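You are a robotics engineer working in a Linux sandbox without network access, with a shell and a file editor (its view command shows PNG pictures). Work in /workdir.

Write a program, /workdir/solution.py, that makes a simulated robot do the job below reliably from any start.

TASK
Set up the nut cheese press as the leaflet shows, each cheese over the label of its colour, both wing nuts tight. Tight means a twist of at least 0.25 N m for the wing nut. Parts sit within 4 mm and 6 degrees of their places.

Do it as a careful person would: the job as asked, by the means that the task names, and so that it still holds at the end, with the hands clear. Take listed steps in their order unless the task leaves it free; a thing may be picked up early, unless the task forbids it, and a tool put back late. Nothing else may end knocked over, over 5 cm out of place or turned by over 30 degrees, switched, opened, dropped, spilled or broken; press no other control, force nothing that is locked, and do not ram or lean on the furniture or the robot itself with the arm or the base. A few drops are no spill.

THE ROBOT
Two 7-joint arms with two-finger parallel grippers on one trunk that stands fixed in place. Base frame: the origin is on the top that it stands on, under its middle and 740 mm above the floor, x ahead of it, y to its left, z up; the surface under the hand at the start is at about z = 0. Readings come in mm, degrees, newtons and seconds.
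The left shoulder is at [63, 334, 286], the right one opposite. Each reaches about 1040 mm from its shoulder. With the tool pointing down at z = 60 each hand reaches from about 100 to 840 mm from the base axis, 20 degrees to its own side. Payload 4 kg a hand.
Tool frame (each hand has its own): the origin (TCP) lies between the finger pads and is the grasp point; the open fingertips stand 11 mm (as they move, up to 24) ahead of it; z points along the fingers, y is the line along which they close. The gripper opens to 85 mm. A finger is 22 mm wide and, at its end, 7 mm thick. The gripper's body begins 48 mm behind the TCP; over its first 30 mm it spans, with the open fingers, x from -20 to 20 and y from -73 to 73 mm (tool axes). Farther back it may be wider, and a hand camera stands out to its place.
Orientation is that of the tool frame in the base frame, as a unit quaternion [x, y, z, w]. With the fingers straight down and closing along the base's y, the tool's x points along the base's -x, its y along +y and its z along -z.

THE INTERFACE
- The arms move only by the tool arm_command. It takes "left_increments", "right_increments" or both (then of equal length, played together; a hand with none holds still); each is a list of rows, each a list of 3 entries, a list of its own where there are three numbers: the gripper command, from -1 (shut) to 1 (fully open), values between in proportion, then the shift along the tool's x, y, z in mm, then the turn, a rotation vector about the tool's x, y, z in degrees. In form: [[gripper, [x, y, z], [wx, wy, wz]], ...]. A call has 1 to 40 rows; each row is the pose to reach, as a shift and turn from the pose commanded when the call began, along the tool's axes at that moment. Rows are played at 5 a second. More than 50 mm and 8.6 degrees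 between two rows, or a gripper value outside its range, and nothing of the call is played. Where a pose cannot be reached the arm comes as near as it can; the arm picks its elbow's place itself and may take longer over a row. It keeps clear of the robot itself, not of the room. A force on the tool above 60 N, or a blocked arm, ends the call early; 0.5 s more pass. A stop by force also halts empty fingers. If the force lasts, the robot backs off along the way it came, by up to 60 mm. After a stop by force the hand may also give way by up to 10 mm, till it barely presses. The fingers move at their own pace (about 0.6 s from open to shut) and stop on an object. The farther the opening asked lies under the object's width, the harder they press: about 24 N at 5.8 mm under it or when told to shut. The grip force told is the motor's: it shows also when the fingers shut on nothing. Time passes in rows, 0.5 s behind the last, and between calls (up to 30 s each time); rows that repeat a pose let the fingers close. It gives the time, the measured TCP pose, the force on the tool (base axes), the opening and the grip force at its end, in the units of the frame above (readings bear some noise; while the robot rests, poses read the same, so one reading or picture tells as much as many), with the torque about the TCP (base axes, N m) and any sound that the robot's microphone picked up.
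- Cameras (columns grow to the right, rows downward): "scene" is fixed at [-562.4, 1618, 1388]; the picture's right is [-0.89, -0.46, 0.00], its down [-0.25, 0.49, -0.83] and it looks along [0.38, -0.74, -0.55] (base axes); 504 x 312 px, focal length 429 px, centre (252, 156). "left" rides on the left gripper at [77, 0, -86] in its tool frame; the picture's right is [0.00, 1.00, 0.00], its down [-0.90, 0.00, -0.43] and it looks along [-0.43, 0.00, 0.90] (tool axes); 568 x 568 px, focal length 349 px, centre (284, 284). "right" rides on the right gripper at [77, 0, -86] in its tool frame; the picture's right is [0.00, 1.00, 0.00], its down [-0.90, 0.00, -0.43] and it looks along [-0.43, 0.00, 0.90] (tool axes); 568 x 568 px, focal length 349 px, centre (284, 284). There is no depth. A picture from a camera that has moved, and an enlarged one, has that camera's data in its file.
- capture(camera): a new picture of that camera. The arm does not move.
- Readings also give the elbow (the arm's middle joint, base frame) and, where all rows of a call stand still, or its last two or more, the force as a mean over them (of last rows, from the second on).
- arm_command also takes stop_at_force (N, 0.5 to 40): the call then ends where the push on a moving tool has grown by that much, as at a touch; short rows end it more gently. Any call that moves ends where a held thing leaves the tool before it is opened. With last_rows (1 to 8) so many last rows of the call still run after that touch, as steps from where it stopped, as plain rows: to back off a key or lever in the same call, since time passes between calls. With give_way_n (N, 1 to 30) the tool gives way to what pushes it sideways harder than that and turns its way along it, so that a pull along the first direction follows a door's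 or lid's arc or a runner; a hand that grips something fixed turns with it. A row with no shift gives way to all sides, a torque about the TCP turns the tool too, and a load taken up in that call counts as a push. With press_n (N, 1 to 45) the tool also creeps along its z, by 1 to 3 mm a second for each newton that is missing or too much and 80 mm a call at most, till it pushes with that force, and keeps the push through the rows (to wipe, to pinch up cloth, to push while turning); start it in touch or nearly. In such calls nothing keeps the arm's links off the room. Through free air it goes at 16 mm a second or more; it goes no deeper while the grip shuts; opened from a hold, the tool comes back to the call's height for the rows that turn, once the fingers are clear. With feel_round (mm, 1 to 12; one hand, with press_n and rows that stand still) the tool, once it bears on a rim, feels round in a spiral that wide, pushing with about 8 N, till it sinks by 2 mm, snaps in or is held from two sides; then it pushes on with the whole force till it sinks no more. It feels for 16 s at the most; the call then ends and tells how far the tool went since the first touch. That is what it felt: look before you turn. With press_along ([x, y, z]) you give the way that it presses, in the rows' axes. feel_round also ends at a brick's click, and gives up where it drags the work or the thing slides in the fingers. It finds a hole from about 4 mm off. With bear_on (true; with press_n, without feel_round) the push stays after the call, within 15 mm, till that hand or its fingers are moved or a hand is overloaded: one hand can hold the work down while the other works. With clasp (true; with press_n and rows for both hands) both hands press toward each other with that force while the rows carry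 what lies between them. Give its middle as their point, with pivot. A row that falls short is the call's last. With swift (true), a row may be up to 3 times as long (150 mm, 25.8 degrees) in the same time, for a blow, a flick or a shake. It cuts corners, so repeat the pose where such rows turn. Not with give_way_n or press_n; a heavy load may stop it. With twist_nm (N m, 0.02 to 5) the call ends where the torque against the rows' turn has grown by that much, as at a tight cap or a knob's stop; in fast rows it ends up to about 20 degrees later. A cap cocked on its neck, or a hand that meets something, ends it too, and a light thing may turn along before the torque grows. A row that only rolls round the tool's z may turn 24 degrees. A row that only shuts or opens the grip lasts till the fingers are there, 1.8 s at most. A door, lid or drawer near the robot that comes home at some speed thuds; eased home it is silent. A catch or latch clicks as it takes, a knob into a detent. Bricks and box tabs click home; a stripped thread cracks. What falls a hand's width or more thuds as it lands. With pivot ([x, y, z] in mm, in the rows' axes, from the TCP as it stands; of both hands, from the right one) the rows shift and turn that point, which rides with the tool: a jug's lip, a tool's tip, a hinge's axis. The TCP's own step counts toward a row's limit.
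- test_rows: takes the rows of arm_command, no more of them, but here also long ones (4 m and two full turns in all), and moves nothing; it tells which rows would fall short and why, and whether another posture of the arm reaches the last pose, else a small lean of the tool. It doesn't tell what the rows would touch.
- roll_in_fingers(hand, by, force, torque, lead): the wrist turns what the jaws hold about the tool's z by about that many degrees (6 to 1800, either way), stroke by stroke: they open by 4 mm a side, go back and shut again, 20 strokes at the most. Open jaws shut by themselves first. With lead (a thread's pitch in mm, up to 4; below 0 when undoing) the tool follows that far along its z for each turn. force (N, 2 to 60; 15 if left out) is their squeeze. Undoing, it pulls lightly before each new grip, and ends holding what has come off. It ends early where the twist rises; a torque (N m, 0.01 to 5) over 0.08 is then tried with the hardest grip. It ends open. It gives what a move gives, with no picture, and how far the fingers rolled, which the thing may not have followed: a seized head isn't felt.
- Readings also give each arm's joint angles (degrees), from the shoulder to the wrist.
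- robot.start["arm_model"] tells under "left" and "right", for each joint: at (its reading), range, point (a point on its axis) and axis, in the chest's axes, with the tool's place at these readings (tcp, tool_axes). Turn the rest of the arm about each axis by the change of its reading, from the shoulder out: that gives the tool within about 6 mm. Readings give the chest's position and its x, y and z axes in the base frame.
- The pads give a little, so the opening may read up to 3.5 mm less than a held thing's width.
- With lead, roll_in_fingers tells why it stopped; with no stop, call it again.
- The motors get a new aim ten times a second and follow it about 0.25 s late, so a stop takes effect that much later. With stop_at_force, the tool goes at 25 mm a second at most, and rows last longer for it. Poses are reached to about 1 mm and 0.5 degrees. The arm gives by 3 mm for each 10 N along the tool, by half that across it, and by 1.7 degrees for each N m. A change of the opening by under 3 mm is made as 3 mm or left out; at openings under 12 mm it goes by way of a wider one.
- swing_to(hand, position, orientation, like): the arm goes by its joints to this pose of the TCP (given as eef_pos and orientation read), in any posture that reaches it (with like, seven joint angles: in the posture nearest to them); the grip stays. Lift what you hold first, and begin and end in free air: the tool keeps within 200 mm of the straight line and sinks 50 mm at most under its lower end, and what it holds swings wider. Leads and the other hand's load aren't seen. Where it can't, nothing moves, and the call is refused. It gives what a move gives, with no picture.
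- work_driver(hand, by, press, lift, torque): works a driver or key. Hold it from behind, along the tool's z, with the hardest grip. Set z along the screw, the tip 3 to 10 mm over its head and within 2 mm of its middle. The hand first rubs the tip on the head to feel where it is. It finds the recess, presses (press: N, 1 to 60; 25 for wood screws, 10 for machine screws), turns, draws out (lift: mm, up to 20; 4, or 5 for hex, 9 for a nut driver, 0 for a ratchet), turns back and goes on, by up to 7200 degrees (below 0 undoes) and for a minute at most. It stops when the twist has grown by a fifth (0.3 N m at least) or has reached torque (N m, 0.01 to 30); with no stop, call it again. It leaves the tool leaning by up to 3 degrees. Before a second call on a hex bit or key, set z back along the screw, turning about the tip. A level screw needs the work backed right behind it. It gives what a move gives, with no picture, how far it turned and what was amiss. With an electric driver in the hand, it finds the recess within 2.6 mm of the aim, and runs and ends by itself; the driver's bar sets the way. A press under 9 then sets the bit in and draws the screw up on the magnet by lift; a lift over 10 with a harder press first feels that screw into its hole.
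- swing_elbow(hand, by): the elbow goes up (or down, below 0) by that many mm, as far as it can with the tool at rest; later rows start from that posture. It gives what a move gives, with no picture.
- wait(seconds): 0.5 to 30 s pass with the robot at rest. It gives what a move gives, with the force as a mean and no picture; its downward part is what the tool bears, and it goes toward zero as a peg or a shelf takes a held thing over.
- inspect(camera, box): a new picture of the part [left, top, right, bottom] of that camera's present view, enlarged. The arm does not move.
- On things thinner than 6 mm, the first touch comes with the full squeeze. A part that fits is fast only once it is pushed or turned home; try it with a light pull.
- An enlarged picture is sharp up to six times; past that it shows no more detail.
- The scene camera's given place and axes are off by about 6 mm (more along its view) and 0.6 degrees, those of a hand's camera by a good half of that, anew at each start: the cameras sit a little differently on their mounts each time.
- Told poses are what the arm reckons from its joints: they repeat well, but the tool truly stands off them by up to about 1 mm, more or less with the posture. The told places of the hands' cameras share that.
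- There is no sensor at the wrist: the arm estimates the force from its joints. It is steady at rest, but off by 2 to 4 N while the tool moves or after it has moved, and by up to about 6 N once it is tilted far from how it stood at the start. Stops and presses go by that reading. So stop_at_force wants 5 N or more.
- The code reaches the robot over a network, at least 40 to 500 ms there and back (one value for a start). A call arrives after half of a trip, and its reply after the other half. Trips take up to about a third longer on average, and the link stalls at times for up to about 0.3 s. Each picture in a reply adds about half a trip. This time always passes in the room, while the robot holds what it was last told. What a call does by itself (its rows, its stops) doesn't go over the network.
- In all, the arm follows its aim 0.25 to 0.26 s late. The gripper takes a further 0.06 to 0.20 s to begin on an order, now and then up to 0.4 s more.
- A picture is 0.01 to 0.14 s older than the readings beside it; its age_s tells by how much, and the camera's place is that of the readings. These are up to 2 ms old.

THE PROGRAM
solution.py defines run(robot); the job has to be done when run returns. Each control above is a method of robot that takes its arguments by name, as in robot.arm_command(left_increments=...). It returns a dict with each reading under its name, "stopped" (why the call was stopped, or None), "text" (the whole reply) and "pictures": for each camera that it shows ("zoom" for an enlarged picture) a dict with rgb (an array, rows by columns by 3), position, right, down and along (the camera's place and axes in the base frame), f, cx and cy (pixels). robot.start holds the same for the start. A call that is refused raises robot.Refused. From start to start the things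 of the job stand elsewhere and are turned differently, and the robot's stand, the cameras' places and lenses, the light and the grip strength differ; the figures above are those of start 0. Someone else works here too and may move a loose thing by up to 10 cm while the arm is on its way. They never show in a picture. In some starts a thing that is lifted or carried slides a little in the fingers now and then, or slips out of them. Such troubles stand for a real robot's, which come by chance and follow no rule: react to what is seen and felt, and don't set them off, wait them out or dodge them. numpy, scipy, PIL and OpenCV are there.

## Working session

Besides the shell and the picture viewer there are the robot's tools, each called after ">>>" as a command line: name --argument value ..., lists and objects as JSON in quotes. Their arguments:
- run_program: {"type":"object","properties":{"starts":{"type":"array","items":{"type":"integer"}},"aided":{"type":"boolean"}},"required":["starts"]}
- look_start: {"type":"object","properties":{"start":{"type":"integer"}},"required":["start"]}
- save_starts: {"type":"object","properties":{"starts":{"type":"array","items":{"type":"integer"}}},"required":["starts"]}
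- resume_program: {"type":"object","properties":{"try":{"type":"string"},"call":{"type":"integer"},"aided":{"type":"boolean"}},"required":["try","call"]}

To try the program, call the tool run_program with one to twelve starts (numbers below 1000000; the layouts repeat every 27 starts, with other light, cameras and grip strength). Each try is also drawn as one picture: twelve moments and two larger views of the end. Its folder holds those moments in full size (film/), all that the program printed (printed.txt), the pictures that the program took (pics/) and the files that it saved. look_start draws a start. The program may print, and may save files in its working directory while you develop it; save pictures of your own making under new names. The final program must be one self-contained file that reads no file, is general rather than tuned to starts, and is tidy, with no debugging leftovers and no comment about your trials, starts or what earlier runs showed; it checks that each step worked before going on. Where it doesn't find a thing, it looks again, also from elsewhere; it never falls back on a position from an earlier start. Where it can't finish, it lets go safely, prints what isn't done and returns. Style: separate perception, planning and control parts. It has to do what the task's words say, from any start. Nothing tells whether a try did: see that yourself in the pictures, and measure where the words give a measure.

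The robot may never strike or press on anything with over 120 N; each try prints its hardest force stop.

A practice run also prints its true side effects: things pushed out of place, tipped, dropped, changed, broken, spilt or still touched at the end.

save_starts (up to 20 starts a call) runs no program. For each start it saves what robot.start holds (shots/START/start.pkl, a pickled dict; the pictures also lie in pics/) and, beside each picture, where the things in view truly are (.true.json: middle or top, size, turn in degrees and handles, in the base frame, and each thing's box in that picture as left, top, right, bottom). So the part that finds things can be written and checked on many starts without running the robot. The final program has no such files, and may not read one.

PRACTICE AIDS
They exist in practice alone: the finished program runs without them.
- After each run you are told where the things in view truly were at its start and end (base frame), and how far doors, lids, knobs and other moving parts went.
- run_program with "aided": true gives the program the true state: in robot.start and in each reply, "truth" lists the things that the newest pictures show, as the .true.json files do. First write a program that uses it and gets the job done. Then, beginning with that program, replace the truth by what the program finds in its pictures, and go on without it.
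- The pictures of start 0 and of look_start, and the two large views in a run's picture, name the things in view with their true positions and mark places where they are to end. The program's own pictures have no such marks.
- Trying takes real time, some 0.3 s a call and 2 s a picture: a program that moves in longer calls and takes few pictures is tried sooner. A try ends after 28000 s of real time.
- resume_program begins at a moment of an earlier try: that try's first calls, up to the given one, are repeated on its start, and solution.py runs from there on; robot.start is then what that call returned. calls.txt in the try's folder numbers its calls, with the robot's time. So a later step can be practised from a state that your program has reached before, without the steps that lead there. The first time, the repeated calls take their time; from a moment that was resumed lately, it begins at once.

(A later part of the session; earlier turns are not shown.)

>>> run_program --starts '[112,113,114,115,116,117,118,119,120,121,122,123]'

```text
start 112: the program ran to its end; ended at 791 s after 360 calls; force stops 0; side effects: none; picture: runs/039_start112/film.png
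truly, at the start (base frame, mm): press slab middle [345.0, -20.0, 78.0], turned -90.0 degrees; drip pan middle [443.0, 282.0, 13.0], turned -93.0 degrees; drain plate middle [357.0, 371.0, 11.0], turned -93.0 degrees; cheese mould middle [270.0, 376.0, 28.0], turned -93.0 degrees; paprika nut cheese middle [269.0, -321.0, 16.0], turned -91.0 degrees; press plunger middle [348.0, -237.0, 24.0], turned -91.0 degrees; drain plate middle [353.0, 286.0, 11.0], turned -93.0 degrees; cheese mould middle [266.0, 291.0, 28.0], turned -93.0 degrees; plain nut cheese middle [268.0, -406.0, 16.0], turned -91.0 degrees; press plunger middle [347.0, -322.0, 24.0], turned -91.0 degrees; drain plate middle [348.0, 202.0, 11.0], turned -93.0 degrees; cheese mould middle [261.0, 206.0, 28.0], turned -93.0 degrees; herb nut cheese middle [270.0, -236.0, 16.0], turned -91.0 degrees; press plunger middle [346.0, -407.0, 24.0], turned -91.0 degrees; press bar middle [507.0, -455.0, 21.0], turned -110.0 degrees; press spring middle [492.0, -77.0, 15.0], turned 27.0 degrees
truly, at the end (base frame, mm): press slab middle [344.0, -20.0, 78.0], turned -90.0 degrees; drip pan middle [344.0, -21.0, 28.0], turned -90.0 degrees; drain plate middle [345.0, 45.0, 30.0], turned -93.0 degrees; cheese mould middle [345.0, 46.0, 55.0], turned -123.0 degrees; press plunger middle [346.0, -85.0, 81.0], turned -89.0 degrees; drain plate middle [345.0, -20.0, 30.0], turned -107.0 degrees; cheese mould middle [344.0, -20.0, 55.0], turned -62.0 degrees; press plunger middle [345.0, -20.0, 81.0], turned -88.0 degrees; cheese mould middle [345.0, -85.0, 55.0], turned -94.0 degrees; press plunger middle [345.0, 47.0, 81.0], turned -87.0 degrees; press bar middle [345.0, -20.0, 109.0], turned -90.0 degrees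; wing nut middle [344.0, -136.0, 158.0], turned 122.0 degrees; wing nut middle [344.0, 96.0, 157.0], turned -31.0 degrees; cheese tray middle [369.0, -323.0, 8.0], turned -91.0 degrees; mould tray middle [358.0, 286.0, 7.0], turned -93.0 degrees; kitchen roll middle [660.0, 370.0, 115.0], turned -120.0 degrees
The press is set up, with both wing nuts tight.

start 113: the program ran to its end; ended at 866 s after 369 calls; force stops 0; side effects: none; picture: runs/039_start113/film.png
truly, at the start (base frame, mm): press slab middle [352.0, -22.0, 78.0], turned -92.0 degrees; drip pan middle [432.0, 289.0, 13.0], turned -87.0 degrees; drain plate middle [338.0, 369.0, 11.0], turned -87.0 degrees; cheese mould middle [251.0, 364.0, 28.0], turned -87.0 degrees; paprika nut cheese middle [265.0, -328.0, 16.0], turned -92.0 degrees; press plunger middle [346.0, -247.0, 24.0], turned -92.0 degrees; drain plate middle [342.0, 284.0, 11.0], turned -87.0 degrees; cheese mould middle [256.0, 279.0, 28.0], turned -87.0 degrees; plain nut cheese middle [261.0, -413.0, 16.0], turned -92.0 degrees; press plunger middle [343.0, -332.0, 24.0], turned -92.0 degrees; drain plate middle [347.0, 199.0, 11.0], turned -87.0 degrees; cheese mould middle [260.0, 194.0, 28.0], turned -87.0 degrees; herb nut cheese middle [268.0, -243.0, 16.0], turned -92.0 degrees; press plunger middle [339.0, -416.0, 24.0], turned -92.0 degrees; press bar middle [475.0, -337.0, 24.0], turned -92.0 degrees; press spring middle [456.0, -78.0, 15.0], turned -168.0 degrees
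truly, at the end (base frame, mm): press slab middle [349.0, -23.0, 78.0], turned -93.0 degrees; drip pan middle [350.0, -23.0, 28.0], turned -93.0 degrees; drain plate middle [353.0, 42.0, 30.0], turned -90.0 degrees; cheese mould middle [353.0, 43.0, 55.0], turned -150.0 degrees; drain plate middle [349.0, -23.0, 30.0], turned -89.0 degrees; cheese mould middle [349.0, -23.0, 55.0], turned 16.0 degrees; drain plate middle [347.0, -89.0, 30.0], turned 166.0 degrees; cheese mould middle [347.0, -88.0, 55.0], turned 60.0 degrees; press bar middle [350.0, -22.0, 109.0], turned -93.0 degrees; cheese tray middle [365.0, -332.0, 8.0], turned -92.0 degrees; mould tray middle [347.0, 284.0, 7.0], turned -87.0 degrees; kitchen roll middle [660.0, 370.0, 115.0], turned -120.0 degrees; lid middle [665.0, -490.0, 126.0], turned -105.0 degrees; stoneware jar middle [665.0, -490.0, 61.0], turned -105.0 degrees; napkin middle [386.0, -644.0, 19.0], its own corners [[339.0, -664.0, 1.0], [288.0, -597.0, 1.0], [383.0, -563.0, 1.0], [473.0, -733.0, 1.0]], 26% lying open; sesame tin middle [665.0, -630.0, 68.0], turned -112.0 degrees
The press is set up, with both wing nuts tight.

start 114: the program ran to its end; ended at 892 s after 388 calls; force stops 0; side effects: none; picture: runs/039_start114/film.png
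truly, at the start (base frame, mm): press slab middle [361.0, -18.0, 78.0], turned -94.0 degrees; drip pan middle [449.0, 299.0, 13.0], turned -93.0 degrees; drain plate middle [363.0, 389.0, 11.0], turned -93.0 degrees; cheese mould middle [276.0, 393.0, 28.0], turned -93.0 degrees; paprika nut cheese middle [270.0, -320.0, 16.0], turned -90.0 degrees; press plunger middle [348.0, -235.0, 24.0], turned -90.0 degrees; drain plate middle [359.0, 304.0, 11.0], turned -93.0 degrees; cheese mould middle [272.0, 308.0, 28.0], turned -93.0 degrees; plain nut cheese middle [270.0, -405.0, 16.0], turned -90.0 degrees; press plunger middle [348.0, -320.0, 24.0], turned -90.0 degrees; drain plate middle [355.0, 219.0, 11.0], turned -93.0 degrees; cheese mould middle [268.0, 224.0, 28.0], turned -93.0 degrees; herb nut cheese middle [270.0, -235.0, 16.0], turned -90.0 degrees; press plunger middle [348.0, -405.0, 24.0], turned -90.0 degrees; press bar middle [459.0, -353.0, 24.0], turned -90.0 degrees; press spring middle [479.0, 115.0, 15.0], turned 166.0 degrees
truly, at the end (base frame, mm): press slab middle [360.0, -18.0, 78.0], turned -93.0 degrees; drip pan middle [360.0, -18.0, 28.0], turned -93.0 degrees; drain plate middle [364.0, 48.0, 30.0], turned -171.0 degrees; cheese mould middle [363.0, 49.0, 55.0], turned -155.0 degrees; press plunger middle [357.0, -83.0, 81.0], turned -92.0 degrees; drain plate middle [360.0, -18.0, 30.0], turned -96.0 degrees; cheese mould middle [359.0, -17.0, 55.0], turned -81.0 degrees; press plunger middle [359.0, -17.0, 81.0], turned -91.0 degrees; drain plate middle [356.0, -83.0, 30.0], turned -96.0 degrees; cheese mould middle [356.0, -84.0, 55.0], turned -1.0 degrees; press plunger middle [362.0, 49.0, 80.0], turned -91.0 degrees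; press bar middle [360.0, -17.0, 109.0], turned -93.0 degrees; press spring middle [366.0, 99.0, 131.0], turned -132.0 degrees; press spring middle [353.0, -133.0, 132.0], turned -94.0 degrees; wing nut middle [353.0, -133.0, 158.0], turned 122.0 degrees; cheese tray middle [370.0, -320.0, 8.0], turned -90.0 degrees
The press is set up, with both wing nuts tight.

start 115: the program ran to its end; ended at 934 s after 427 calls; force stops 0; side effects: none; picture: runs/039_start115/film.png
truly, at the start (base frame, mm): press slab middle [345.0, -20.0, 78.0], turned -90.0 degrees; drip pan middle [445.0, 294.0, 13.0], turned -87.0 degrees; drain plate middle [351.0, 374.0, 11.0], turned -87.0 degrees; cheese mould middle [264.0, 369.0, 28.0], turned -87.0 degrees; paprika nut cheese middle [270.0, -320.0, 16.0], turned -90.0 degrees; press plunger middle [348.0, -235.0, 24.0], turned -90.0 degrees; drain plate middle [355.0, 289.0, 11.0], turned -87.0 degrees; cheese mould middle [268.0, 284.0, 28.0], turned -87.0 degrees; plain nut cheese middle [270.0, -405.0, 16.0], turned -90.0 degrees; press plunger middle [348.0, -320.0, 24.0], turned -90.0 degrees; drain plate middle [360.0, 204.0, 11.0], turned -87.0 degrees; cheese mould middle [273.0, 199.0, 28.0], turned -87.0 degrees; herb nut cheese middle [270.0, -235.0, 16.0], turned -90.0 degrees; press plunger middle [348.0, -405.0, 24.0], turned -90.0 degrees; press bar middle [480.0, -320.0, 24.0], turned -90.0 degrees; press spring middle [500.0, -108.0, 15.0], turned 31.0 degrees
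truly, at the end (base frame, mm): press slab middle [343.0, -20.0, 78.0], turned -90.0 degrees; drip pan middle [343.0, -21.0, 28.0], turned -90.0 degrees; drain plate middle [344.0, 45.0, 30.0], turned -12.0 degrees; cheese mould middle [344.0, 46.0, 55.0], turned -116.0 degrees; drain plate middle [343.0, -21.0, 30.0], turned -72.0 degrees; cheese mould middle [343.0, -20.0, 55.0], turned -57.0 degrees; drain plate middle [344.0, -86.0, 30.0], turned 168.0 degrees; cheese mould middle [343.0, -86.0, 55.0], turned -88.0 degrees; press bar middle [343.0, -20.0, 109.0], turned -90.0 degrees; cheese tray middle [370.0, -320.0, 8.0], turned -90.0 degrees; mould tray middle [360.0, 289.0, 7.0], turned -87.0 degrees; kitchen roll middle [660.0, 370.0, 115.0], turned -120.0 degrees; lid middle [665.0, -490.0, 126.0], turned -105.0 degrees; stoneware jar middle [665.0, -490.0, 61.0], turned -105.0 degrees; napkin middle [386.0, -644.0, 19.0], its own corners [[339.0, -664.0, 1.0], [288.0, -597.0, 1.0], [383.0, -563.0, 1.0], [474.0, -733.0, 1.0]], 26% lying open; lid middle [665.0, -630.0, 143.0], turned -112.0 degrees
Trying again: the arm has fallen short
Trying again: the arm has fallen short
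Trying again: the cheese is not where it was
Trying again: stopped in row 10 (right hand): the held thing left the tool; the commanded pose is now the measured one
The press is set up, with both wing nuts tight.

start 116: the program ran to its end; ended at 780 s after 372 calls; force stops 0; side effects: none; picture: runs/039_start116/film.png
truly, at the start (base frame, mm): press slab middle [345.0, -20.0, 78.0], turned -90.0 degrees; drip pan middle [449.0, 289.0, 13.0], turned -87.0 degrees; drain plate middle [355.0, 369.0, 11.0], turned -87.0 degrees; cheese mould middle [268.0, 365.0, 28.0], turned -87.0 degrees; paprika nut cheese middle [265.0, -322.0, 16.0], turned -90.0 degrees; press plunger middle [343.0, -237.0, 24.0], turned -90.0 degrees; drain plate middle [359.0, 284.0, 11.0], turned -87.0 degrees; cheese mould middle [272.0, 280.0, 28.0], turned -87.0 degrees; plain nut cheese middle [266.0, -407.0, 16.0], turned -90.0 degrees; press plunger middle [343.0, -322.0, 24.0], turned -90.0 degrees; drain plate middle [363.0, 199.0, 11.0], turned -87.0 degrees; cheese mould middle [276.0, 195.0, 28.0], turned -87.0 degrees; herb nut cheese middle [265.0, -237.0, 16.0], turned -90.0 degrees; press plunger middle [344.0, -407.0, 24.0], turned -90.0 degrees; press bar middle [475.0, -321.0, 24.0], turned -90.0 degrees; press spring middle [477.0, -56.0, 15.0], turned 39.0 degrees
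truly, at the end (base frame, mm): press slab middle [344.0, -20.0, 78.0], turned -90.0 degrees; drip pan middle [344.0, -21.0, 28.0], turned -90.0 degrees; drain plate middle [344.0, 45.0, 30.0], turned 92.0 degrees; cheese mould middle [344.0, 45.0, 55.0], turned -118.0 degrees; press plunger middle [345.0, -85.0, 81.0], turned -91.0 degrees; drain plate middle [344.0, -21.0, 30.0], turned -87.0 degrees; cheese mould middle [343.0, -20.0, 55.0], turned -73.0 degrees; press plunger middle [343.0, -20.0, 81.0], turned -92.0 degrees; drain plate middle [344.0, -86.0, 30.0], turned 78.0 degrees; cheese mould middle [345.0, -85.0, 55.0], turned -88.0 degrees; press plunger middle [343.0, 46.0, 81.0], turned -91.0 degrees; press bar middle [344.0, -20.0, 109.0], turned -90.0 degrees; wing nut middle [344.0, -136.0, 158.0], turned 121.0 degrees; wing nut middle [344.0, 96.0, 157.0], turned -40.0 degrees; cheese tray middle [365.0, -322.0, 8.0], turned -90.0 degrees; mould tray middle [364.0, 285.0, 7.0], turned -87.0 degrees
The press is set up, with both wing nuts tight.

start 117: the program ran to its end; ended at 938 s after 377 calls; force stops 0; side effects: none; picture: runs/039_start117/film.png
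truly, at the start (base frame, mm): press slab middle [349.0, -15.0, 78.0], turned -90.0 degrees; drip pan middle [433.0, 274.0, 13.0], turned -89.0 degrees; drain plate middle [342.0, 358.0, 11.0], turned -89.0 degrees; cheese mould middle [255.0, 357.0, 28.0], turned -89.0 degrees; paprika nut cheese middle [268.0, -325.0, 16.0], turned -89.0 degrees; press plunger middle [344.0, -238.0, 24.0], turned -89.0 degrees; drain plate middle [343.0, 273.0, 11.0], turned -89.0 degrees; cheese mould middle [256.0, 272.0, 28.0], turned -89.0 degrees; plain nut cheese middle [270.0, -410.0, 16.0], turned -89.0 degrees; press plunger middle [346.0, -323.0, 24.0], turned -89.0 degrees; drain plate middle [344.0, 188.0, 11.0], turned -89.0 degrees; cheese mould middle [257.0, 187.0, 28.0], turned -89.0 degrees; herb nut cheese middle [266.0, -240.0, 16.0], turned -89.0 degrees; press plunger middle [348.0, -408.0, 24.0], turned -89.0 degrees; press bar middle [507.0, -380.0, 24.0], turned 69.0 degrees; press spring middle [485.0, -59.0, 15.0], turned -44.0 degrees
truly, at the end (base frame, mm): press slab middle [348.0, -15.0, 78.0], turned -90.0 degrees; drip pan middle [348.0, -16.0, 28.0], turned -90.0 degrees; drain plate middle [349.0, 50.0, 30.0], turned -104.0 degrees; cheese mould middle [349.0, 51.0, 55.0], turned -134.0 degrees; drain plate middle [348.0, -15.0, 30.0], turned -74.0 degrees; cheese mould middle [348.0, -14.0, 55.0], turned -104.0 degrees; drain plate middle [348.0, -81.0, 30.0], turned -75.0 degrees; cheese mould middle [349.0, -80.0, 55.0], turned -74.0 degrees; press bar middle [348.0, -15.0, 109.0], turned 90.0 degrees; cheese tray middle [368.0, -323.0, 8.0], turned -89.0 degrees; mould tray middle [348.0, 273.0, 7.0], turned -89.0 degrees; kitchen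 roll middle [660.0, 370.0, 115.0], turned -120.0 degrees; lid middle [665.0, -490.0, 126.0], turned -105.0 degrees; stoneware jar middle [665.0, -490.0, 61.0], turned -105.0 degrees; napkin middle [386.0, -644.0, 19.0], its own corners [[339.0, -664.0, 1.0], [288.0, -597.0, 1.0], [383.0, -563.0, 1.0], [473.0, -733.0, 1.0]], 26% lying open; lid middle [665.0, -630.0, 143.0], turned -112.0 degrees
Trying again: the fingers missed the drain plate
The press is set up, with both wing nuts tight.

start 118: the program ran to its end; ended at 953 s after 416 calls; force stops 0; side effects: none; picture: runs/039_start118/film.png
truly, at the start (base frame, mm): press slab middle [373.0, -34.0, 78.0], turned -89.0 degrees; drip pan middle [454.0, 305.0, 13.0], turned -89.0 degrees; drain plate middle [362.0, 389.0, 11.0], turned -89.0 degrees; cheese mould middle [275.0, 387.0, 28.0], turned -89.0 degrees; paprika nut cheese middle [270.0, -320.0, 16.0], turned -90.0 degrees; press plunger middle [348.0, -235.0, 24.0], turned -90.0 degrees; drain plate middle [364.0, 304.0, 11.0], turned -89.0 degrees; cheese mould middle [277.0, 302.0, 28.0], turned -89.0 degrees; plain nut cheese middle [270.0, -405.0, 16.0], turned -90.0 degrees; press plunger middle [348.0, -320.0, 24.0], turned -90.0 degrees; drain plate middle [365.0, 219.0, 11.0], turned -89.0 degrees; cheese mould middle [278.0, 217.0, 28.0], turned -89.0 degrees; herb nut cheese middle [270.0, -235.0, 16.0], turned -90.0 degrees; press plunger middle [348.0, -405.0, 24.0], turned -90.0 degrees; press bar middle [480.0, -320.0, 24.0], turned -90.0 degrees; press spring middle [490.0, 38.0, 15.0], turned -109.0 degrees
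truly, at the end (base frame, mm): press slab middle [353.0, -31.0, 78.0], turned -80.0 degrees; drip pan middle [353.0, -31.0, 28.0], turned 100.0 degrees; drain plate middle [342.0, 33.0, 30.0], turned 101.0 degrees; cheese mould middle [341.0, 32.0, 55.0], turned -109.0 degrees; drain plate middle [352.0, -31.0, 30.0], turned -94.0 degrees; cheese mould middle [352.0, -31.0, 55.0], turned -65.0 degrees; press plunger middle [351.0, -30.0, 81.0], turned -95.0 degrees; drain plate middle [363.0, -96.0, 30.0], turned -94.0 degrees; cheese mould middle [363.0, -95.0, 55.0], turned -78.0 degrees; press plunger middle [342.0, 32.0, 81.0], turned -95.0 degrees; press bar middle [353.0, -30.0, 109.0], turned -81.0 degrees; press spring middle [334.0, 84.0, 131.0], turned -73.0 degrees; cheese tray middle [370.0, -320.0, 8.0], turned -90.0 degrees; mould tray middle [369.0, 304.0, 7.0], turned -89.0 degrees; kitchen roll middle [660.0, 370.0, 115.0], turned -120.0 degrees; lid middle [665.0, -490.0, 126.0], turned -105.0 degrees
Trying again: the press is not where it was
The press is set up, with both wing nuts tight.

start 119: the program ran to its end; ended at 991 s after 383 calls; force stops 0; side effects: none; picture: runs/039_start119/film.png
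truly, at the start (base frame, mm): press slab middle [347.0, -20.0, 78.0], turned -91.0 degrees; drip pan middle [436.0, 292.0, 13.0], turned -92.0 degrees; drain plate middle [349.0, 380.0, 11.0], turned -92.0 degrees; cheese mould middle [262.0, 382.0, 28.0], turned -92.0 degrees; paprika nut cheese middle [270.0, -320.0, 16.0], turned -90.0 degrees; press plunger middle [348.0, -235.0, 24.0], turned -90.0 degrees; drain plate middle [346.0, 295.0, 11.0], turned -92.0 degrees; cheese mould middle [259.0, 297.0, 28.0], turned -92.0 degrees; plain nut cheese middle [270.0, -405.0, 16.0], turned -90.0 degrees; press plunger middle [348.0, -320.0, 24.0], turned -90.0 degrees; drain plate middle [344.0, 210.0, 11.0], turned -92.0 degrees; cheese mould middle [257.0, 212.0, 28.0], turned -92.0 degrees; herb nut cheese middle [270.0, -235.0, 16.0], turned -90.0 degrees; press plunger middle [348.0, -405.0, 24.0], turned -90.0 degrees; press bar middle [517.0, -382.0, 22.0], turned 73.0 degrees; press spring middle [445.0, 38.0, 15.0], turned -23.0 degrees
truly, at the end (base frame, mm): press slab middle [345.0, -21.0, 78.0], turned -91.0 degrees; drip pan middle [345.0, -22.0, 28.0], turned -91.0 degrees; drain plate middle [347.0, 44.0, 30.0], turned -92.0 degrees; cheese mould middle [346.0, 45.0, 55.0], turned -123.0 degrees; press plunger middle [345.0, -86.0, 81.0], turned -89.0 degrees; drain plate middle [346.0, -21.0, 30.0], turned -36.0 degrees; cheese mould middle [346.0, -21.0, 55.0], turned -63.0 degrees; press plunger middle [346.0, -20.0, 81.0], turned -89.0 degrees; drain plate middle [345.0, -87.0, 30.0], turned -92.0 degrees; cheese mould middle [345.0, -87.0, 55.0], turned -2.0 degrees; press plunger middle [346.0, 45.0, 81.0], turned -89.0 degrees;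 press bar middle [346.0, -20.0, 109.0], turned 89.0 degrees; press spring middle [348.0, 95.0, 131.0], turned -24.0 degrees; wing nut middle [343.0, -137.0, 158.0], turned 122.0 degrees; wing nut middle [347.0, 95.0, 157.0], turned -37.0 degrees; cheese tray middle [370.0, -320.0, 8.0], turned -90.0 degrees
Trying again: stopped in row 8 (left hand): the held thing left the tool; the commanded pose is now the measured one
Trying again: the fingers missed the spring
The press is set up, with both wing nuts tight.

start 120: the program ran to its end; ended at 872 s after 383 calls; force stops 0; side effects: none; picture: runs/039_start120/film.png
truly, at the start (base frame, mm): press slab middle [361.0, -12.0, 78.0], turned -88.0 degrees; drip pan middle [450.0, 302.0, 13.0], turned -89.0 degrees; drain plate middle [358.0, 385.0, 11.0], turned -89.0 degrees; cheese mould middle [271.0, 383.0, 28.0], turned -89.0 degrees; paprika nut cheese middle [270.0, -320.0, 16.0], turned -90.0 degrees; press plunger middle [348.0, -235.0, 24.0], turned -90.0 degrees; drain plate middle [360.0, 300.0, 11.0], turned -89.0 degrees; cheese mould middle [273.0, 298.0, 28.0], turned -89.0 degrees; plain nut cheese middle [270.0, -405.0, 16.0], turned -90.0 degrees; press plunger middle [348.0, -320.0, 24.0], turned -90.0 degrees; drain plate middle [362.0, 215.0, 11.0], turned -89.0 degrees; cheese mould middle [275.0, 213.0, 28.0], turned -89.0 degrees; herb nut cheese middle [270.0, -235.0, 16.0], turned -90.0 degrees; press plunger middle [348.0, -405.0, 24.0], turned -90.0 degrees; press bar middle [480.0, -320.0, 24.0], turned -90.0 degrees; press spring middle [456.0, 47.0, 15.0], turned 155.0 degrees
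truly, at the end (base frame, mm): press slab middle [360.0, -12.0, 78.0], turned -89.0 degrees; drip pan middle [360.0, -12.0, 28.0], turned -88.0 degrees; drain plate middle [359.0, 54.0, 30.0], turned -102.0 degrees; cheese mould middle [359.0, 54.0, 55.0], turned -102.0 degrees; drain plate middle [360.0, -11.0, 30.0], turned -87.0 degrees; cheese mould middle [359.0, -11.0, 55.0], turned -74.0 degrees; press plunger middle [358.0, -11.0, 81.0], turned -86.0 degrees; drain plate middle [362.0, -78.0, 30.0], turned -72.0 degrees; cheese mould middle [362.0, -77.0, 55.0], turned -13.0 degrees; press bar middle [360.0, -12.0, 109.0], turned -89.0 degrees; press spring middle [358.0, 104.0, 131.0], turned 155.0 degrees; wing nut middle [362.0, -128.0, 158.0], turned -61.0 degrees; cheese tray middle [370.0, -320.0, 8.0], turned -90.0 degrees; mould tray middle [365.0, 300.0, 7.0], turned -89.0 degrees; kitchen roll middle [660.0, 370.0, 115.0], turned -120.0 degrees; lid middle [665.0, -490.0, 126.0], turned -105.0 degrees
Trying again: the fingers missed the drain plate
The press is set up, with both wing nuts tight.

start 121: the program ran to its end; ended at 878 s after 370 calls; force stops 0; side effects: none; picture: runs/039_start121/film.png
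truly, at the start (base frame, mm): press slab middle [356.0, -16.0, 78.0], turned -88.0 degrees; drip pan middle [442.0, 285.0, 13.0], turned -92.0 degrees; drain plate middle [355.0, 374.0, 11.0], turned -92.0 degrees; cheese mould middle [268.0, 377.0, 28.0], turned -92.0 degrees; paprika nut cheese middle [270.0, -320.0, 16.0], turned -90.0 degrees; press plunger middle [348.0, -235.0, 24.0], turned -90.0 degrees; drain plate middle [352.0, 289.0, 11.0], turned -92.0 degrees; cheese mould middle [265.0, 292.0, 28.0], turned -92.0 degrees; plain nut cheese middle [270.0, -405.0, 16.0], turned -90.0 degrees; press plunger middle [348.0, -320.0, 24.0], turned -90.0 degrees; drain plate middle [348.0, 204.0, 11.0], turned -92.0 degrees; cheese mould middle [261.0, 207.0, 28.0], turned -92.0 degrees; herb nut cheese middle [270.0, -235.0, 16.0], turned -90.0 degrees; press plunger middle [348.0, -405.0, 24.0], turned -90.0 degrees; press bar middle [466.0, -357.0, 24.0], turned 88.0 degrees; press spring middle [418.0, -215.0, 19.0], turned -90.0 degrees
truly, at the end (base frame, mm): press slab middle [355.0, -16.0, 78.0], turned -88.0 degrees; drip pan middle [355.0, -17.0, 28.0], turned -88.0 degrees; drain plate middle [352.0, 49.0, 30.0], turned -90.0 degrees; cheese mould middle [353.0, 49.0, 55.0], turned -121.0 degrees; press plunger middle [359.0, -82.0, 81.0], turned -86.0 degrees; drain plate middle [355.0, -17.0, 30.0], turned -105.0 degrees; cheese mould middle [356.0, -16.0, 55.0], turned -105.0 degrees; press plunger middle [356.0, -16.0, 81.0], turned -86.0 degrees; drain plate middle [357.0, -83.0, 30.0], turned 74.0 degrees; cheese mould middle [358.0, -82.0, 55.0], turned -90.0 degrees; press plunger middle [353.0, 50.0, 81.0], turned -86.0 degrees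; press bar middle [355.0, -16.0, 109.0], turned 92.0 degrees; wing nut middle [358.0, -132.0, 158.0], turned 122.0 degrees; wing nut middle [351.0, 100.0, 157.0], turned -41.0 degrees; cheese tray middle [370.0, -320.0, 8.0], turned -90.0 degrees; mould tray middle [357.0, 289.0, 7.0], turned -92.0 degrees
The press is set up, with both wing nuts tight.

start 122: the program ran to its end; ended at 837 s after 381 calls; force stops 0; side effects: none; picture: runs/039_start122/film.png
truly, at the start (base frame, mm): press slab middle [345.0, -20.0, 78.0], turned -90.0 degrees; drip pan middle [453.0, 300.0, 13.0], turned -89.0 degrees; drain plate middle [361.0, 383.0, 11.0], turned -89.0 degrees; cheese mould middle [274.0, 381.0, 28.0], turned -89.0 degrees; paprika nut cheese middle [270.0, -320.0, 16.0], turned -90.0 degrees; press plunger middle [348.0, -235.0, 24.0], turned -90.0 degrees; drain plate middle [363.0, 298.0, 11.0], turned -89.0 degrees; cheese mould middle [276.0, 296.0, 28.0], turned -89.0 degrees; plain nut cheese middle [270.0, -405.0, 16.0], turned -90.0 degrees; press plunger middle [348.0, -320.0, 24.0], turned -90.0 degrees; drain plate middle [364.0, 213.0, 11.0], turned -89.0 degrees; cheese mould middle [277.0, 211.0, 28.0], turned -89.0 degrees; herb nut cheese middle [270.0, -235.0, 16.0], turned -90.0 degrees; press plunger middle [348.0, -405.0, 24.0], turned -90.0 degrees; press bar middle [480.0, -320.0, 24.0], turned -90.0 degrees; press spring middle [461.0, -43.0, 15.0], turned 132.0 degrees
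truly, at the end (base frame, mm): press slab middle [343.0, -20.0, 78.0], turned -91.0 degrees; drip pan middle [343.0, -21.0, 28.0], turned -91.0 degrees; drain plate middle [344.0, 46.0, 30.0], turned -180.0 degrees; cheese mould middle [343.0, 45.0, 55.0], turned -104.0 degrees; press plunger middle [342.0, -86.0, 81.0], turned -92.0 degrees; drain plate middle [344.0, -21.0, 30.0], turned -74.0 degrees; cheese mould middle [343.0, -20.0, 55.0], turned -90.0 degrees; press plunger middle [342.0, -20.0, 81.0], turned -93.0 degrees; drain plate middle [342.0, -87.0, 30.0], turned -42.0 degrees; cheese mould middle [342.0, -87.0, 55.0], turned -90.0 degrees; press plunger middle [343.0, 45.0, 80.0], turned -92.0 degrees; press bar middle [343.0, -20.0, 109.0], turned -90.0 degrees; press spring middle [343.0, 96.0, 131.0], turned 118.0 degrees; press spring middle [342.0, -136.0, 132.0], turned -90.0 degrees; wing nut middle [341.0, -136.0, 158.0], turned 110.0 degrees; wing nut middle [344.0, 96.0, 157.0], turned -102.0 degrees
Trying again: the fingers missed the drain plate
The press is set up, with both wing nuts tight.

start 123: the program ran to its end; ended at 844 s after 382 calls; force stops 0; side effects: none; picture: runs/039_start123/film.png
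truly, at the start (base frame, mm): press slab middle [345.0, -20.0, 78.0], turned -90.0 degrees; drip pan middle [455.0, 280.0, 13.0], turned -90.0 degrees; drain plate middle [365.0, 365.0, 11.0], turned -90.0 degrees; cheese mould middle [278.0, 365.0, 28.0], turned -90.0 degrees; paprika nut cheese middle [270.0, -320.0, 16.0], turned -90.0 degrees; press plunger middle [348.0, -235.0, 24.0], turned -90.0 degrees; drain plate middle [365.0, 280.0, 11.0], turned -90.0 degrees; cheese mould middle [278.0, 280.0, 28.0], turned -90.0 degrees; plain nut cheese middle [270.0, -405.0, 16.0], turned -90.0 degrees; press plunger middle [348.0, -320.0, 24.0], turned -90.0 degrees; drain plate middle [365.0, 195.0, 11.0], turned -90.0 degrees; cheese mould middle [278.0, 195.0, 28.0], turned -90.0 degrees; herb nut cheese middle [270.0, -235.0, 16.0], turned -90.0 degrees; press plunger middle [348.0, -405.0, 24.0], turned -90.0 degrees; press bar middle [480.0, -320.0, 24.0], turned -90.0 degrees; press spring middle [433.0, -93.0, 15.0], turned 101.0 degrees
truly, at the end (base frame, mm): press slab middle [345.0, -20.0, 78.0], turned -90.0 degrees; drip pan middle [345.0, -21.0, 28.0], turned -90.0 degrees; drain plate middle [345.0, 45.0, 30.0], turned -90.0 degrees; cheese mould middle [345.0, 45.0, 55.0], turned -102.0 degrees; press plunger middle [347.0, -87.0, 81.0], turned -84.0 degrees; drain plate middle [345.0, -22.0, 30.0], turned -98.0 degrees; cheese mould middle [346.0, -21.0, 55.0], turned -91.0 degrees; press plunger middle [346.0, -21.0, 81.0], turned -92.0 degrees; drain plate middle [345.0, -86.0, 30.0], turned -105.0 degrees; cheese mould middle [346.0, -86.0, 55.0], turned -94.0 degrees; press bar middle [345.0, -20.0, 109.0], turned -90.0 degrees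; press spring middle [346.0, -136.0, 132.0], turned 83.0 degrees; wing nut middle [345.0, -136.0, 158.0], turned 123.0 degrees; cheese tray middle [370.0, -320.0, 8.0], turned -90.0 degrees; mould tray middle [370.0, 280.0, 7.0], turned -90.0 degrees; kitchen roll middle [660.0, 370.0, 115.0], turned -120.0 degrees
Trying again: stopped in row 15 (left hand): the held thing left the tool; the commanded pose is now the measured one
Trying again: the plunger is not where it was
The press is set up, with both wing nuts tight.
```

```bash
cd /workdir; for s in 115 117 120 122; do echo "=== $s"; grep -v "peak\| find \|fallen " runs/039_start$s/log.txt | grep -B9 -A7 MISHAP | cut -c1-200; done
```

```text
=== 115
#167 entry [  0.18   1.52 -46.23] -89.95
#168    r t=335.8 n=3 [347.1 -17.1 103.9 210.1  -3.1   4.8] e [ 0.53  1.4  -0.31] [ 0.  -0.4 -0. ] w 43.20 8.00 F [ 0.3 -0.7  0.7] Tz 0.03 sw 16 q7 4 stop_at_force
#168 seat cheese [-0.32 -1.38  0.54] [ 0.3 -0.7  0.7]
#169    r t=337.4 n=4 [346.8 -17.4 160.5 210.2  -3.    4.8] e [0.23 1.1  1.29] [ 0.1 -0.4  0.1] w 50.50 0.10 F [-0.7 -1.3 -1.5] Tz -0.05 sw 15 q7 0 
#170 check cheese 0.81 [-0.18  1.59 -1.35] 1.32 
#170 ===== cheese
#170 grasp cheese 5.54 [ 273.41 -316.12   35.83  225.     -8.49    8.49]
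#171    r t=341.4 n=12 [ 273.8 -315.6   95.6  225.    -8.5    8.4] e [ 0.39  0.52 -0.23] [ 0.  -0.1  0. ] w 58.40 0.00 F [-1.1 -1.  -0.4] Tz 0.06 sw 12 q7 45 
#172 follow cheese 0.09 [ 263.27 -318.7     4.  ] [-6.83  0.73  0.  ]  0.00
#172 MISHAP the cheese is not where it was
#173    r t=343.1 n=2 [ 274.2 -315.5  125.1  225.    -8.2    8.1] e [ 0.79  0.62 -0.73] [ 0.3 -0.3  0. ] w 58.40 0.00 F [-1.6 -0.4 -1.1] Tz -0.06 sw 10 q7 42 
#174    r t=344.9 n=5 [ 292.7 -306.4  155.3  209.8    0.3    0.2] e [ 0.96  0.54 -0.03] [ 0.3  0.2 -0.2] w 85.10 0.10 F [-2.  -1.  -0.3] Tz -0.05 sw 3 q7 32 
#176    r t=349.1 n=16 [ 271.4 -343.5  154.4   90.     0.2   -0.2] e [ 1.31  0.94 -0.93] [ 0.2 -0.2  0. ] w 85.10 0.20 F [-0.8  0.3  0.7] Tz -0.10 sw 0 q7 -84 
#177 sought cheese 0.81 [ 257.64 -386.7    16.  ] 0.00 
#177 grasp cheese 5.29 [ 260.34 -390.52   35.83  125.23    9.8     6.92]
#178    r t=359.1 n=8 [ 260.7 -389.8   95.1  125.4    9.9    6.9] e [ 0.36  0.72 -0.73] [ 0.1 -0.   0.2] w 58.40 0.10 F [-0.5 -0.6 -0.9] Tz -0.04 sw 13 q7 2 
#179 follow cheese 0.87 [ 257.99 -387.38    4.  ] [ 0.35 -0.68  0.  ]  5.23
#180    r t=360.5 n=1 [ 261.3 -390.8   61.7  125.3    9.9    6.9] e [ 0.97  1.13 -0.87] [ 0.1 -0.   0.2] w 58.40 0.00 F [0.  0.  0.8] Tz -0.12 sw 14 q7 11 
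#181    r t=362.4 n=6 [ 261.2 -391.5   36.1  125.3    9.9    6.9] e [ 1.47  0.84 -0.6 ] [ 0.1 -0.   0.2] w 58.40 0.10 F [-0.1  0.   0.7] Tz -0.02 sw 13 q7 17 stop_at_force
#182    r t=363.6 n=1 [ 261.2 -391.4   36.1  125.3   10.     6.7] e [ 1.47  0.94 -0.6 ] [ 0.2 -0.2  0.2] w 43.20 8.10 F [ 0.1 -0.1  0.7] Tz -0.02 sw 13 q7 18 
#183    r t=368.5 n=20 [ 281.4 -209.7   84.6  120.8   10.3    5.9] e [ -65.99 -251.2   -43.8 ] [-0.1 -0.1  1. ] w 39.90 0.10 F [-0.7 -1.7 -1.1] Tz -0.14 sw 11 q7 -30  stopped in row 10 (right hand): t
#183 MISHAP stopped in row 10 (right hand): the held thing left the tool; the commanded pose is now the measured one
#184    r t=370.0 n=3 [ 280.9 -209.9  114.9  120.8   10.5    5.9] e [-0.5 -0.2  0.3] [ 0.2  0.  -0. ] w 50.20 0.10 F [ 0.2 -1.2 -1.2] Tz -0.09 sw 10 q7 -39 
#185    r t=372.4 n=5 [ 291.5 -226.9  171.6  120.     0.    -0. ] e [0.13 0.03 0.1 ] [ 0. -0. -0.] w 84.80 0.20 F [-1.5 -0.6  0.8] Tz -0.01 sw 3 q7 -78 
#187    r t=376.6 n=16 [ 291.8 -183.9  171.3  240.3   -0.    -0.2] e [ 0.43 -0.27 -0.2 ] [-0.  -0.2  0.3] w 84.80 0.10 F [-1.9 -1.4  0.8] Tz 0.08 sw 2 q7 32 
#188 sought cheese 0.78 [ 283.81 -223.22   16.  ] 0.00 
#188 grasp cheese 4.12 [ 285.75 -224.56   35.07  325.5     3.4     4.94]
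#189    r t=390.6 n=15 [ 285.4 -225.1   94.6  325.6    3.2    5.4] e [-0.35 -0.54 -0.47] [-0.2  0.4  0.2] w 58.10 0.10 F [-0.4  1.   1.1] Tz -0.19 sw 4 q7 145 
#190 follow cheese 0.79 [ 283.7  -223.94    4.  ] [-0.11 -0.72  0.  ]  -4.50
=== 117
#29    l t=85.4 n=4 [348.4 -16.6  95.2 270.2   5.9   0.3] e [0.24 0.41 0.1 ] [-0.   0.2  0.1] w 85.30 0.10 F [ 0.2 -0.9 -0.3] Tz 0.05 sw -17 q7 -125 
#30 check drip pan 0.72 [ 0.13 -0.47 -0.37] 0.06 
#30 ===== drain plate
#30 grasp drain plate 13.28 [344.06 188.44  34.97 240.    -0.     0.  ]
#31    l t=90.2 n=12 [344.1 189.2  95.  240.    0.1   0.1] e [0.04 0.76 0.03] [0.1 0.1 0. ] w 56.40 0.10 F [-0.2 -1.5  0.7] Tz -0.13 sw -7 q7 -70 
#32 follow drain plate 0.67 [344.11 188.33   4.  ] [ 0.05 -0.11  0.  ]  0.00
#33    l t=92.1 n=1 [343.9 188.1  61.1 240.1   0.2   0.1] e [-0.18  0.52  0.16] [0.2 0.1 0.1] w 56.40 0.00 F [0.1 0.1 0.1] Tz 0.10 sw -7 q7 -67 
#34    l t=94.1 n=6 [344.5 188.   35.2 240.1   0.2   0.1] e [0.21 0.19 0.39] [0.2 0.1 0.1] w 56.40 0.00 F [ 0.6 -0.6  0.2] Tz 0.11 sw -6 q7 -65 stop_at_force
#35    l t=95.3 n=1 [344.4 187.9  35.  240.1   0.1   0.1] e [0.11 0.09 0.19] [0.1 0.1 0.1] w 40.50 0.10 F [ 0.5 -1.   0.3] Tz 0.11 sw -6 q7 -64 
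#35 MISHAP the fingers missed the drain plate
#36    l t=97.0 n=3 [344.  188.5  65.  240.1   0.1   0.1] e [-0.29  0.69  0.19] [0.1 0.1 0.1] w 50.40 0.00 F [ 0.  -1.1  0.5] Tz -0.06 sw -7 q7 -67 
#37    r t=98.2 n=2 [ 339.4 -320.6  165.8  200.1    0.    -0.2] e [-0.6 -0.6  0.8] [ 0.  -0.2  0.1] w 85.30 0.00 F [-0.1  1.5  0. ] Tz 0.08 sw -0 q7 20 
#38    l t=100.2 n=5 [356.6 210.7 154.1 240.1  -0.1  -0.1] e [-0.01  0.72  0.43] [-0.1 -0.1  0.1] w 85.30 0.10 F [ 0.1 -0.8  0.5] Tz -0.01 sw -6 q7 -71 
#40    l t=104.7 n=16 [356.7 166.9 153.7 120.    0.1   0.1] e [0.09 0.22 0.03] [ 0.1  0.1 -0. ] w 85.30 0.10 F [-2.  -0.4 -1.7] Tz -0.10 sw 2 q7 30 
#41 sought drain plate 0.60 [400.98 210.4   11.  ] 0.00 
#41 grasp drain plate 12.87 [400.98 210.4   34.97 120.     0.     0.  ]
#42    l t=136.9 n=5 [400.8 210.7  95.3 120.    0.1  -0.1] e [-0.18  0.3   0.33] [ 0.1 -0.1 -0. ] w 56.40 0.00 F [ 0.5 -0.2 -0.3] Tz 0.04 sw 1 q7 41 
=== 120
#29    l t=73.1 n=4 [360.6 -13.1  95.4 271.8   6.    0.4] e [-0.15  0.15 -0.2 ] [ 0.  -0.   0.3] w 85.30 0.00 F [ 0.9 -2.5 -1.4] Tz -0.11 sw -7 q7 -137 
#30 check drip pan 0.76 [ 0.11  0.   -0.55] 0.45 
#30 ===== drain plate
#30 grasp drain plate 13.28 [362.52 214.62  34.97 240.    -0.     0.  ]
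#31    l t=77.7 n=12 [362.7 215.   95.1 240.1   0.1  -0.2] e [0.18 0.38 0.13] [ 0.1 -0.2  0.1] w 56.40 0.00 F [-1.1 -2.7  0.3] Tz 0.09 sw -1 q7 -78 
#32 follow drain plate 0.82 [362.4 214.5   4. ] [-0.12 -0.13  0.  ]  0.00
#33    l t=79.3 n=1 [362.1 214.2  60.1 240.1   0.2  -0.1] e [-0.12  0.08 -0.74] [ 0.2 -0.1  0.2] w 56.40 0.00 F [-1.5 -2.5 -0.4] Tz 0.25 sw -1 q7 -77 
#34    l t=81.2 n=6 [362.4 214.9  35.3 240.1   0.2  -0.1] e [-0.11  0.48 -0.41] [ 0.2 -0.1  0.2] w 56.40 0.20 F [-0.8 -1.9  0.2] Tz 0.18 sw -1 q7 -76 stop_at_force
#35    l t=82.4 n=1 [362.5 214.9  35.2 240.1   0.2  -0.1] e [-0.01  0.48 -0.51] [ 0.2 -0.1  0.2] w 40.30 0.10 F [-0.6 -1.9  0.2] Tz 0.18 sw -1 q7 -76 
#35 MISHAP the fingers missed the drain plate
#36    l t=84.1 n=3 [362.4 214.5  65.6 240.    0.1  -0.2] e [-0.11  0.08 -0.11] [ 0.1 -0.2  0.1] w 50.40 0.00 F [-0.8 -2.2 -0.4] Tz 0.03 sw -1 q7 -77 
#37    r t=85.2 n=2 [ 339.2 -320.2  165.4  200.    -0.1   -0.2] e [-0.8 -0.2  0.4] [-0.1 -0.2  0. ] w 85.30 0.10 F [-1. -3. -2.] Tz -0.28 sw -2 q7 17 
#38    l t=87.1 n=5 [375.2 235.9 154.3 239.7   0.   -0.3] e [ 0.3  -0.25  0.63] [ 0.  -0.3 -0.3] w 85.30 0.00 F [-1.5 -0.1  0. ] Tz 0.14 sw -0 q7 -74 
#40    l t=91.5 n=16 [375.3 193.3 153.5 119.8   0.1  -0.3] e [ 0.4   0.45 -0.17] [ 0.1 -0.3 -0.2] w 85.30 0.10 F [-0.2 -1.8 -2. ] Tz 0.22 sw 9 q7 26 
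#41 sought drain plate 0.74 [455.44 236.07  11.  ] 0.00 
#41 grasp drain plate 12.90 [455.44 236.07  34.97 120.01   0.    -0.  ]
#42    l t=102.6 n=6 [455.5 236.2  94.2 119.9  -0.    0. ] e [ 0.06  0.13 -0.77] [-0.   0.  -0.1] w 56.40 0.00 F [-0.7 -2.7 -0.4] Tz 0.19 sw 11 q7 33 
=== 122
#29    l t=74.4 n=4 [344.1 -21.1  95.5 269.8   6.   -0. ] e [-0.45  0.02  0.4 ] [ 0.1 -0.  -0.2] w 85.10 0.10 F [ 0.1  0.5 -0.2] Tz -0.04 sw -10 q7 -133 
#30 check drip pan 0.78 [ 0.87 -0.07  0.1 ] 0.39 
#30 ===== drain plate
#30 grasp drain plate 13.28 [364.47 213.22  34.97 225.    -0.     0.  ]
#31    l t=79.1 n=12 [364.7 213.1  94.6 225.1  -0.2  -0.1] e [ 0.23 -0.12 -0.37] [-0.2 -0.1  0.1] w 56.40 0.10 F [ 1.7 -1.5  1.2] Tz -0.03 sw -0 q7 -62 
#32 follow drain plate 0.77 [364.63 213.03   4.  ] [ 0.17 -0.19  0.  ]  0.00
#33    l t=80.6 n=1 [364.2 213.   60.9 224.6  -0.1   0.2] e [-0.2  -0.15 -0.44] [-0.1  0.2 -0.3] w 56.40 0.00 F [2.7 0.1 2.4] Tz 0.08 sw -0 q7 -62 
#34    l t=82.5 n=6 [365.1 212.4  35.1 224.6  -0.1   0.2] e [ 0.27 -0.79 -0.31] [-0.1  0.2 -0.3] w 56.40 0.10 F [ 2.  -1.3  3.2] Tz 0.19 sw -0 q7 -61 stop_at_force
#35    l t=83.5 n=1 [365.  212.5  35.  224.6  -0.1   0.2] e [ 0.17 -0.69 -0.41] [-0.1  0.2 -0.3] w 40.30 0.00 F [ 2.  -1.2  3.2] Tz 0.20 sw -0 q7 -61 
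#35 MISHAP the fingers missed the drain plate
#36    l t=84.9 n=3 [364.6 212.9  64.8 224.6  -0.1   0.2] e [-0.23 -0.29 -0.61] [-0.1  0.2 -0.3] w 50.50 0.00 F [ 2.4 -0.8  0.6] Tz -0.02 sw -0 q7 -61 
#37    r t=86.0 n=2 [ 339.5 -319.6  165.6  200.    -0.2   -0.2] e [-0.5  0.4  0.6] [-0.2 -0.2  0. ] w 85.10 0.10 F [-0.4  0.  -2. ] Tz 0.08 sw -1 q7 18 
#38    l t=88.0 n=6 [387.  225.5 153.3 209.9   0.   -0.1] e [ 0.72 -0.03 -0.37] [ 0.  -0.1 -0.1] w 85.10 0.10 F [ 0.5 -2.2  1. ] Tz 0.01 sw 0 q7 -46 
#40    l t=92.2 n=16 [364.4 187.  154.   89.6  -0.1  -0.1] e [-0.23 -1.03  0.33] [-0.1 -0.1 -0.4] w 85.10 0.10 F [1.2 2.  1.4] Tz -0.05 sw 11 q7 52 
#41 sought drain plate 0.74 [422.6  241.12  11.  ] 0.00 
#41 grasp drain plate 13.47 [422.6  241.12  34.97  90.4    0.     0.  ]
#42    l t=100.4 n=5 [422.5 240.4  94.4  90.4  -0.2  -0. ] e [-0.1  -0.72 -0.57] [-0.2 -0.   0. ] w 56.40 0.10 F [1.4 1.1 2.9] Tz 0.08 sw 12 q7 58 
```

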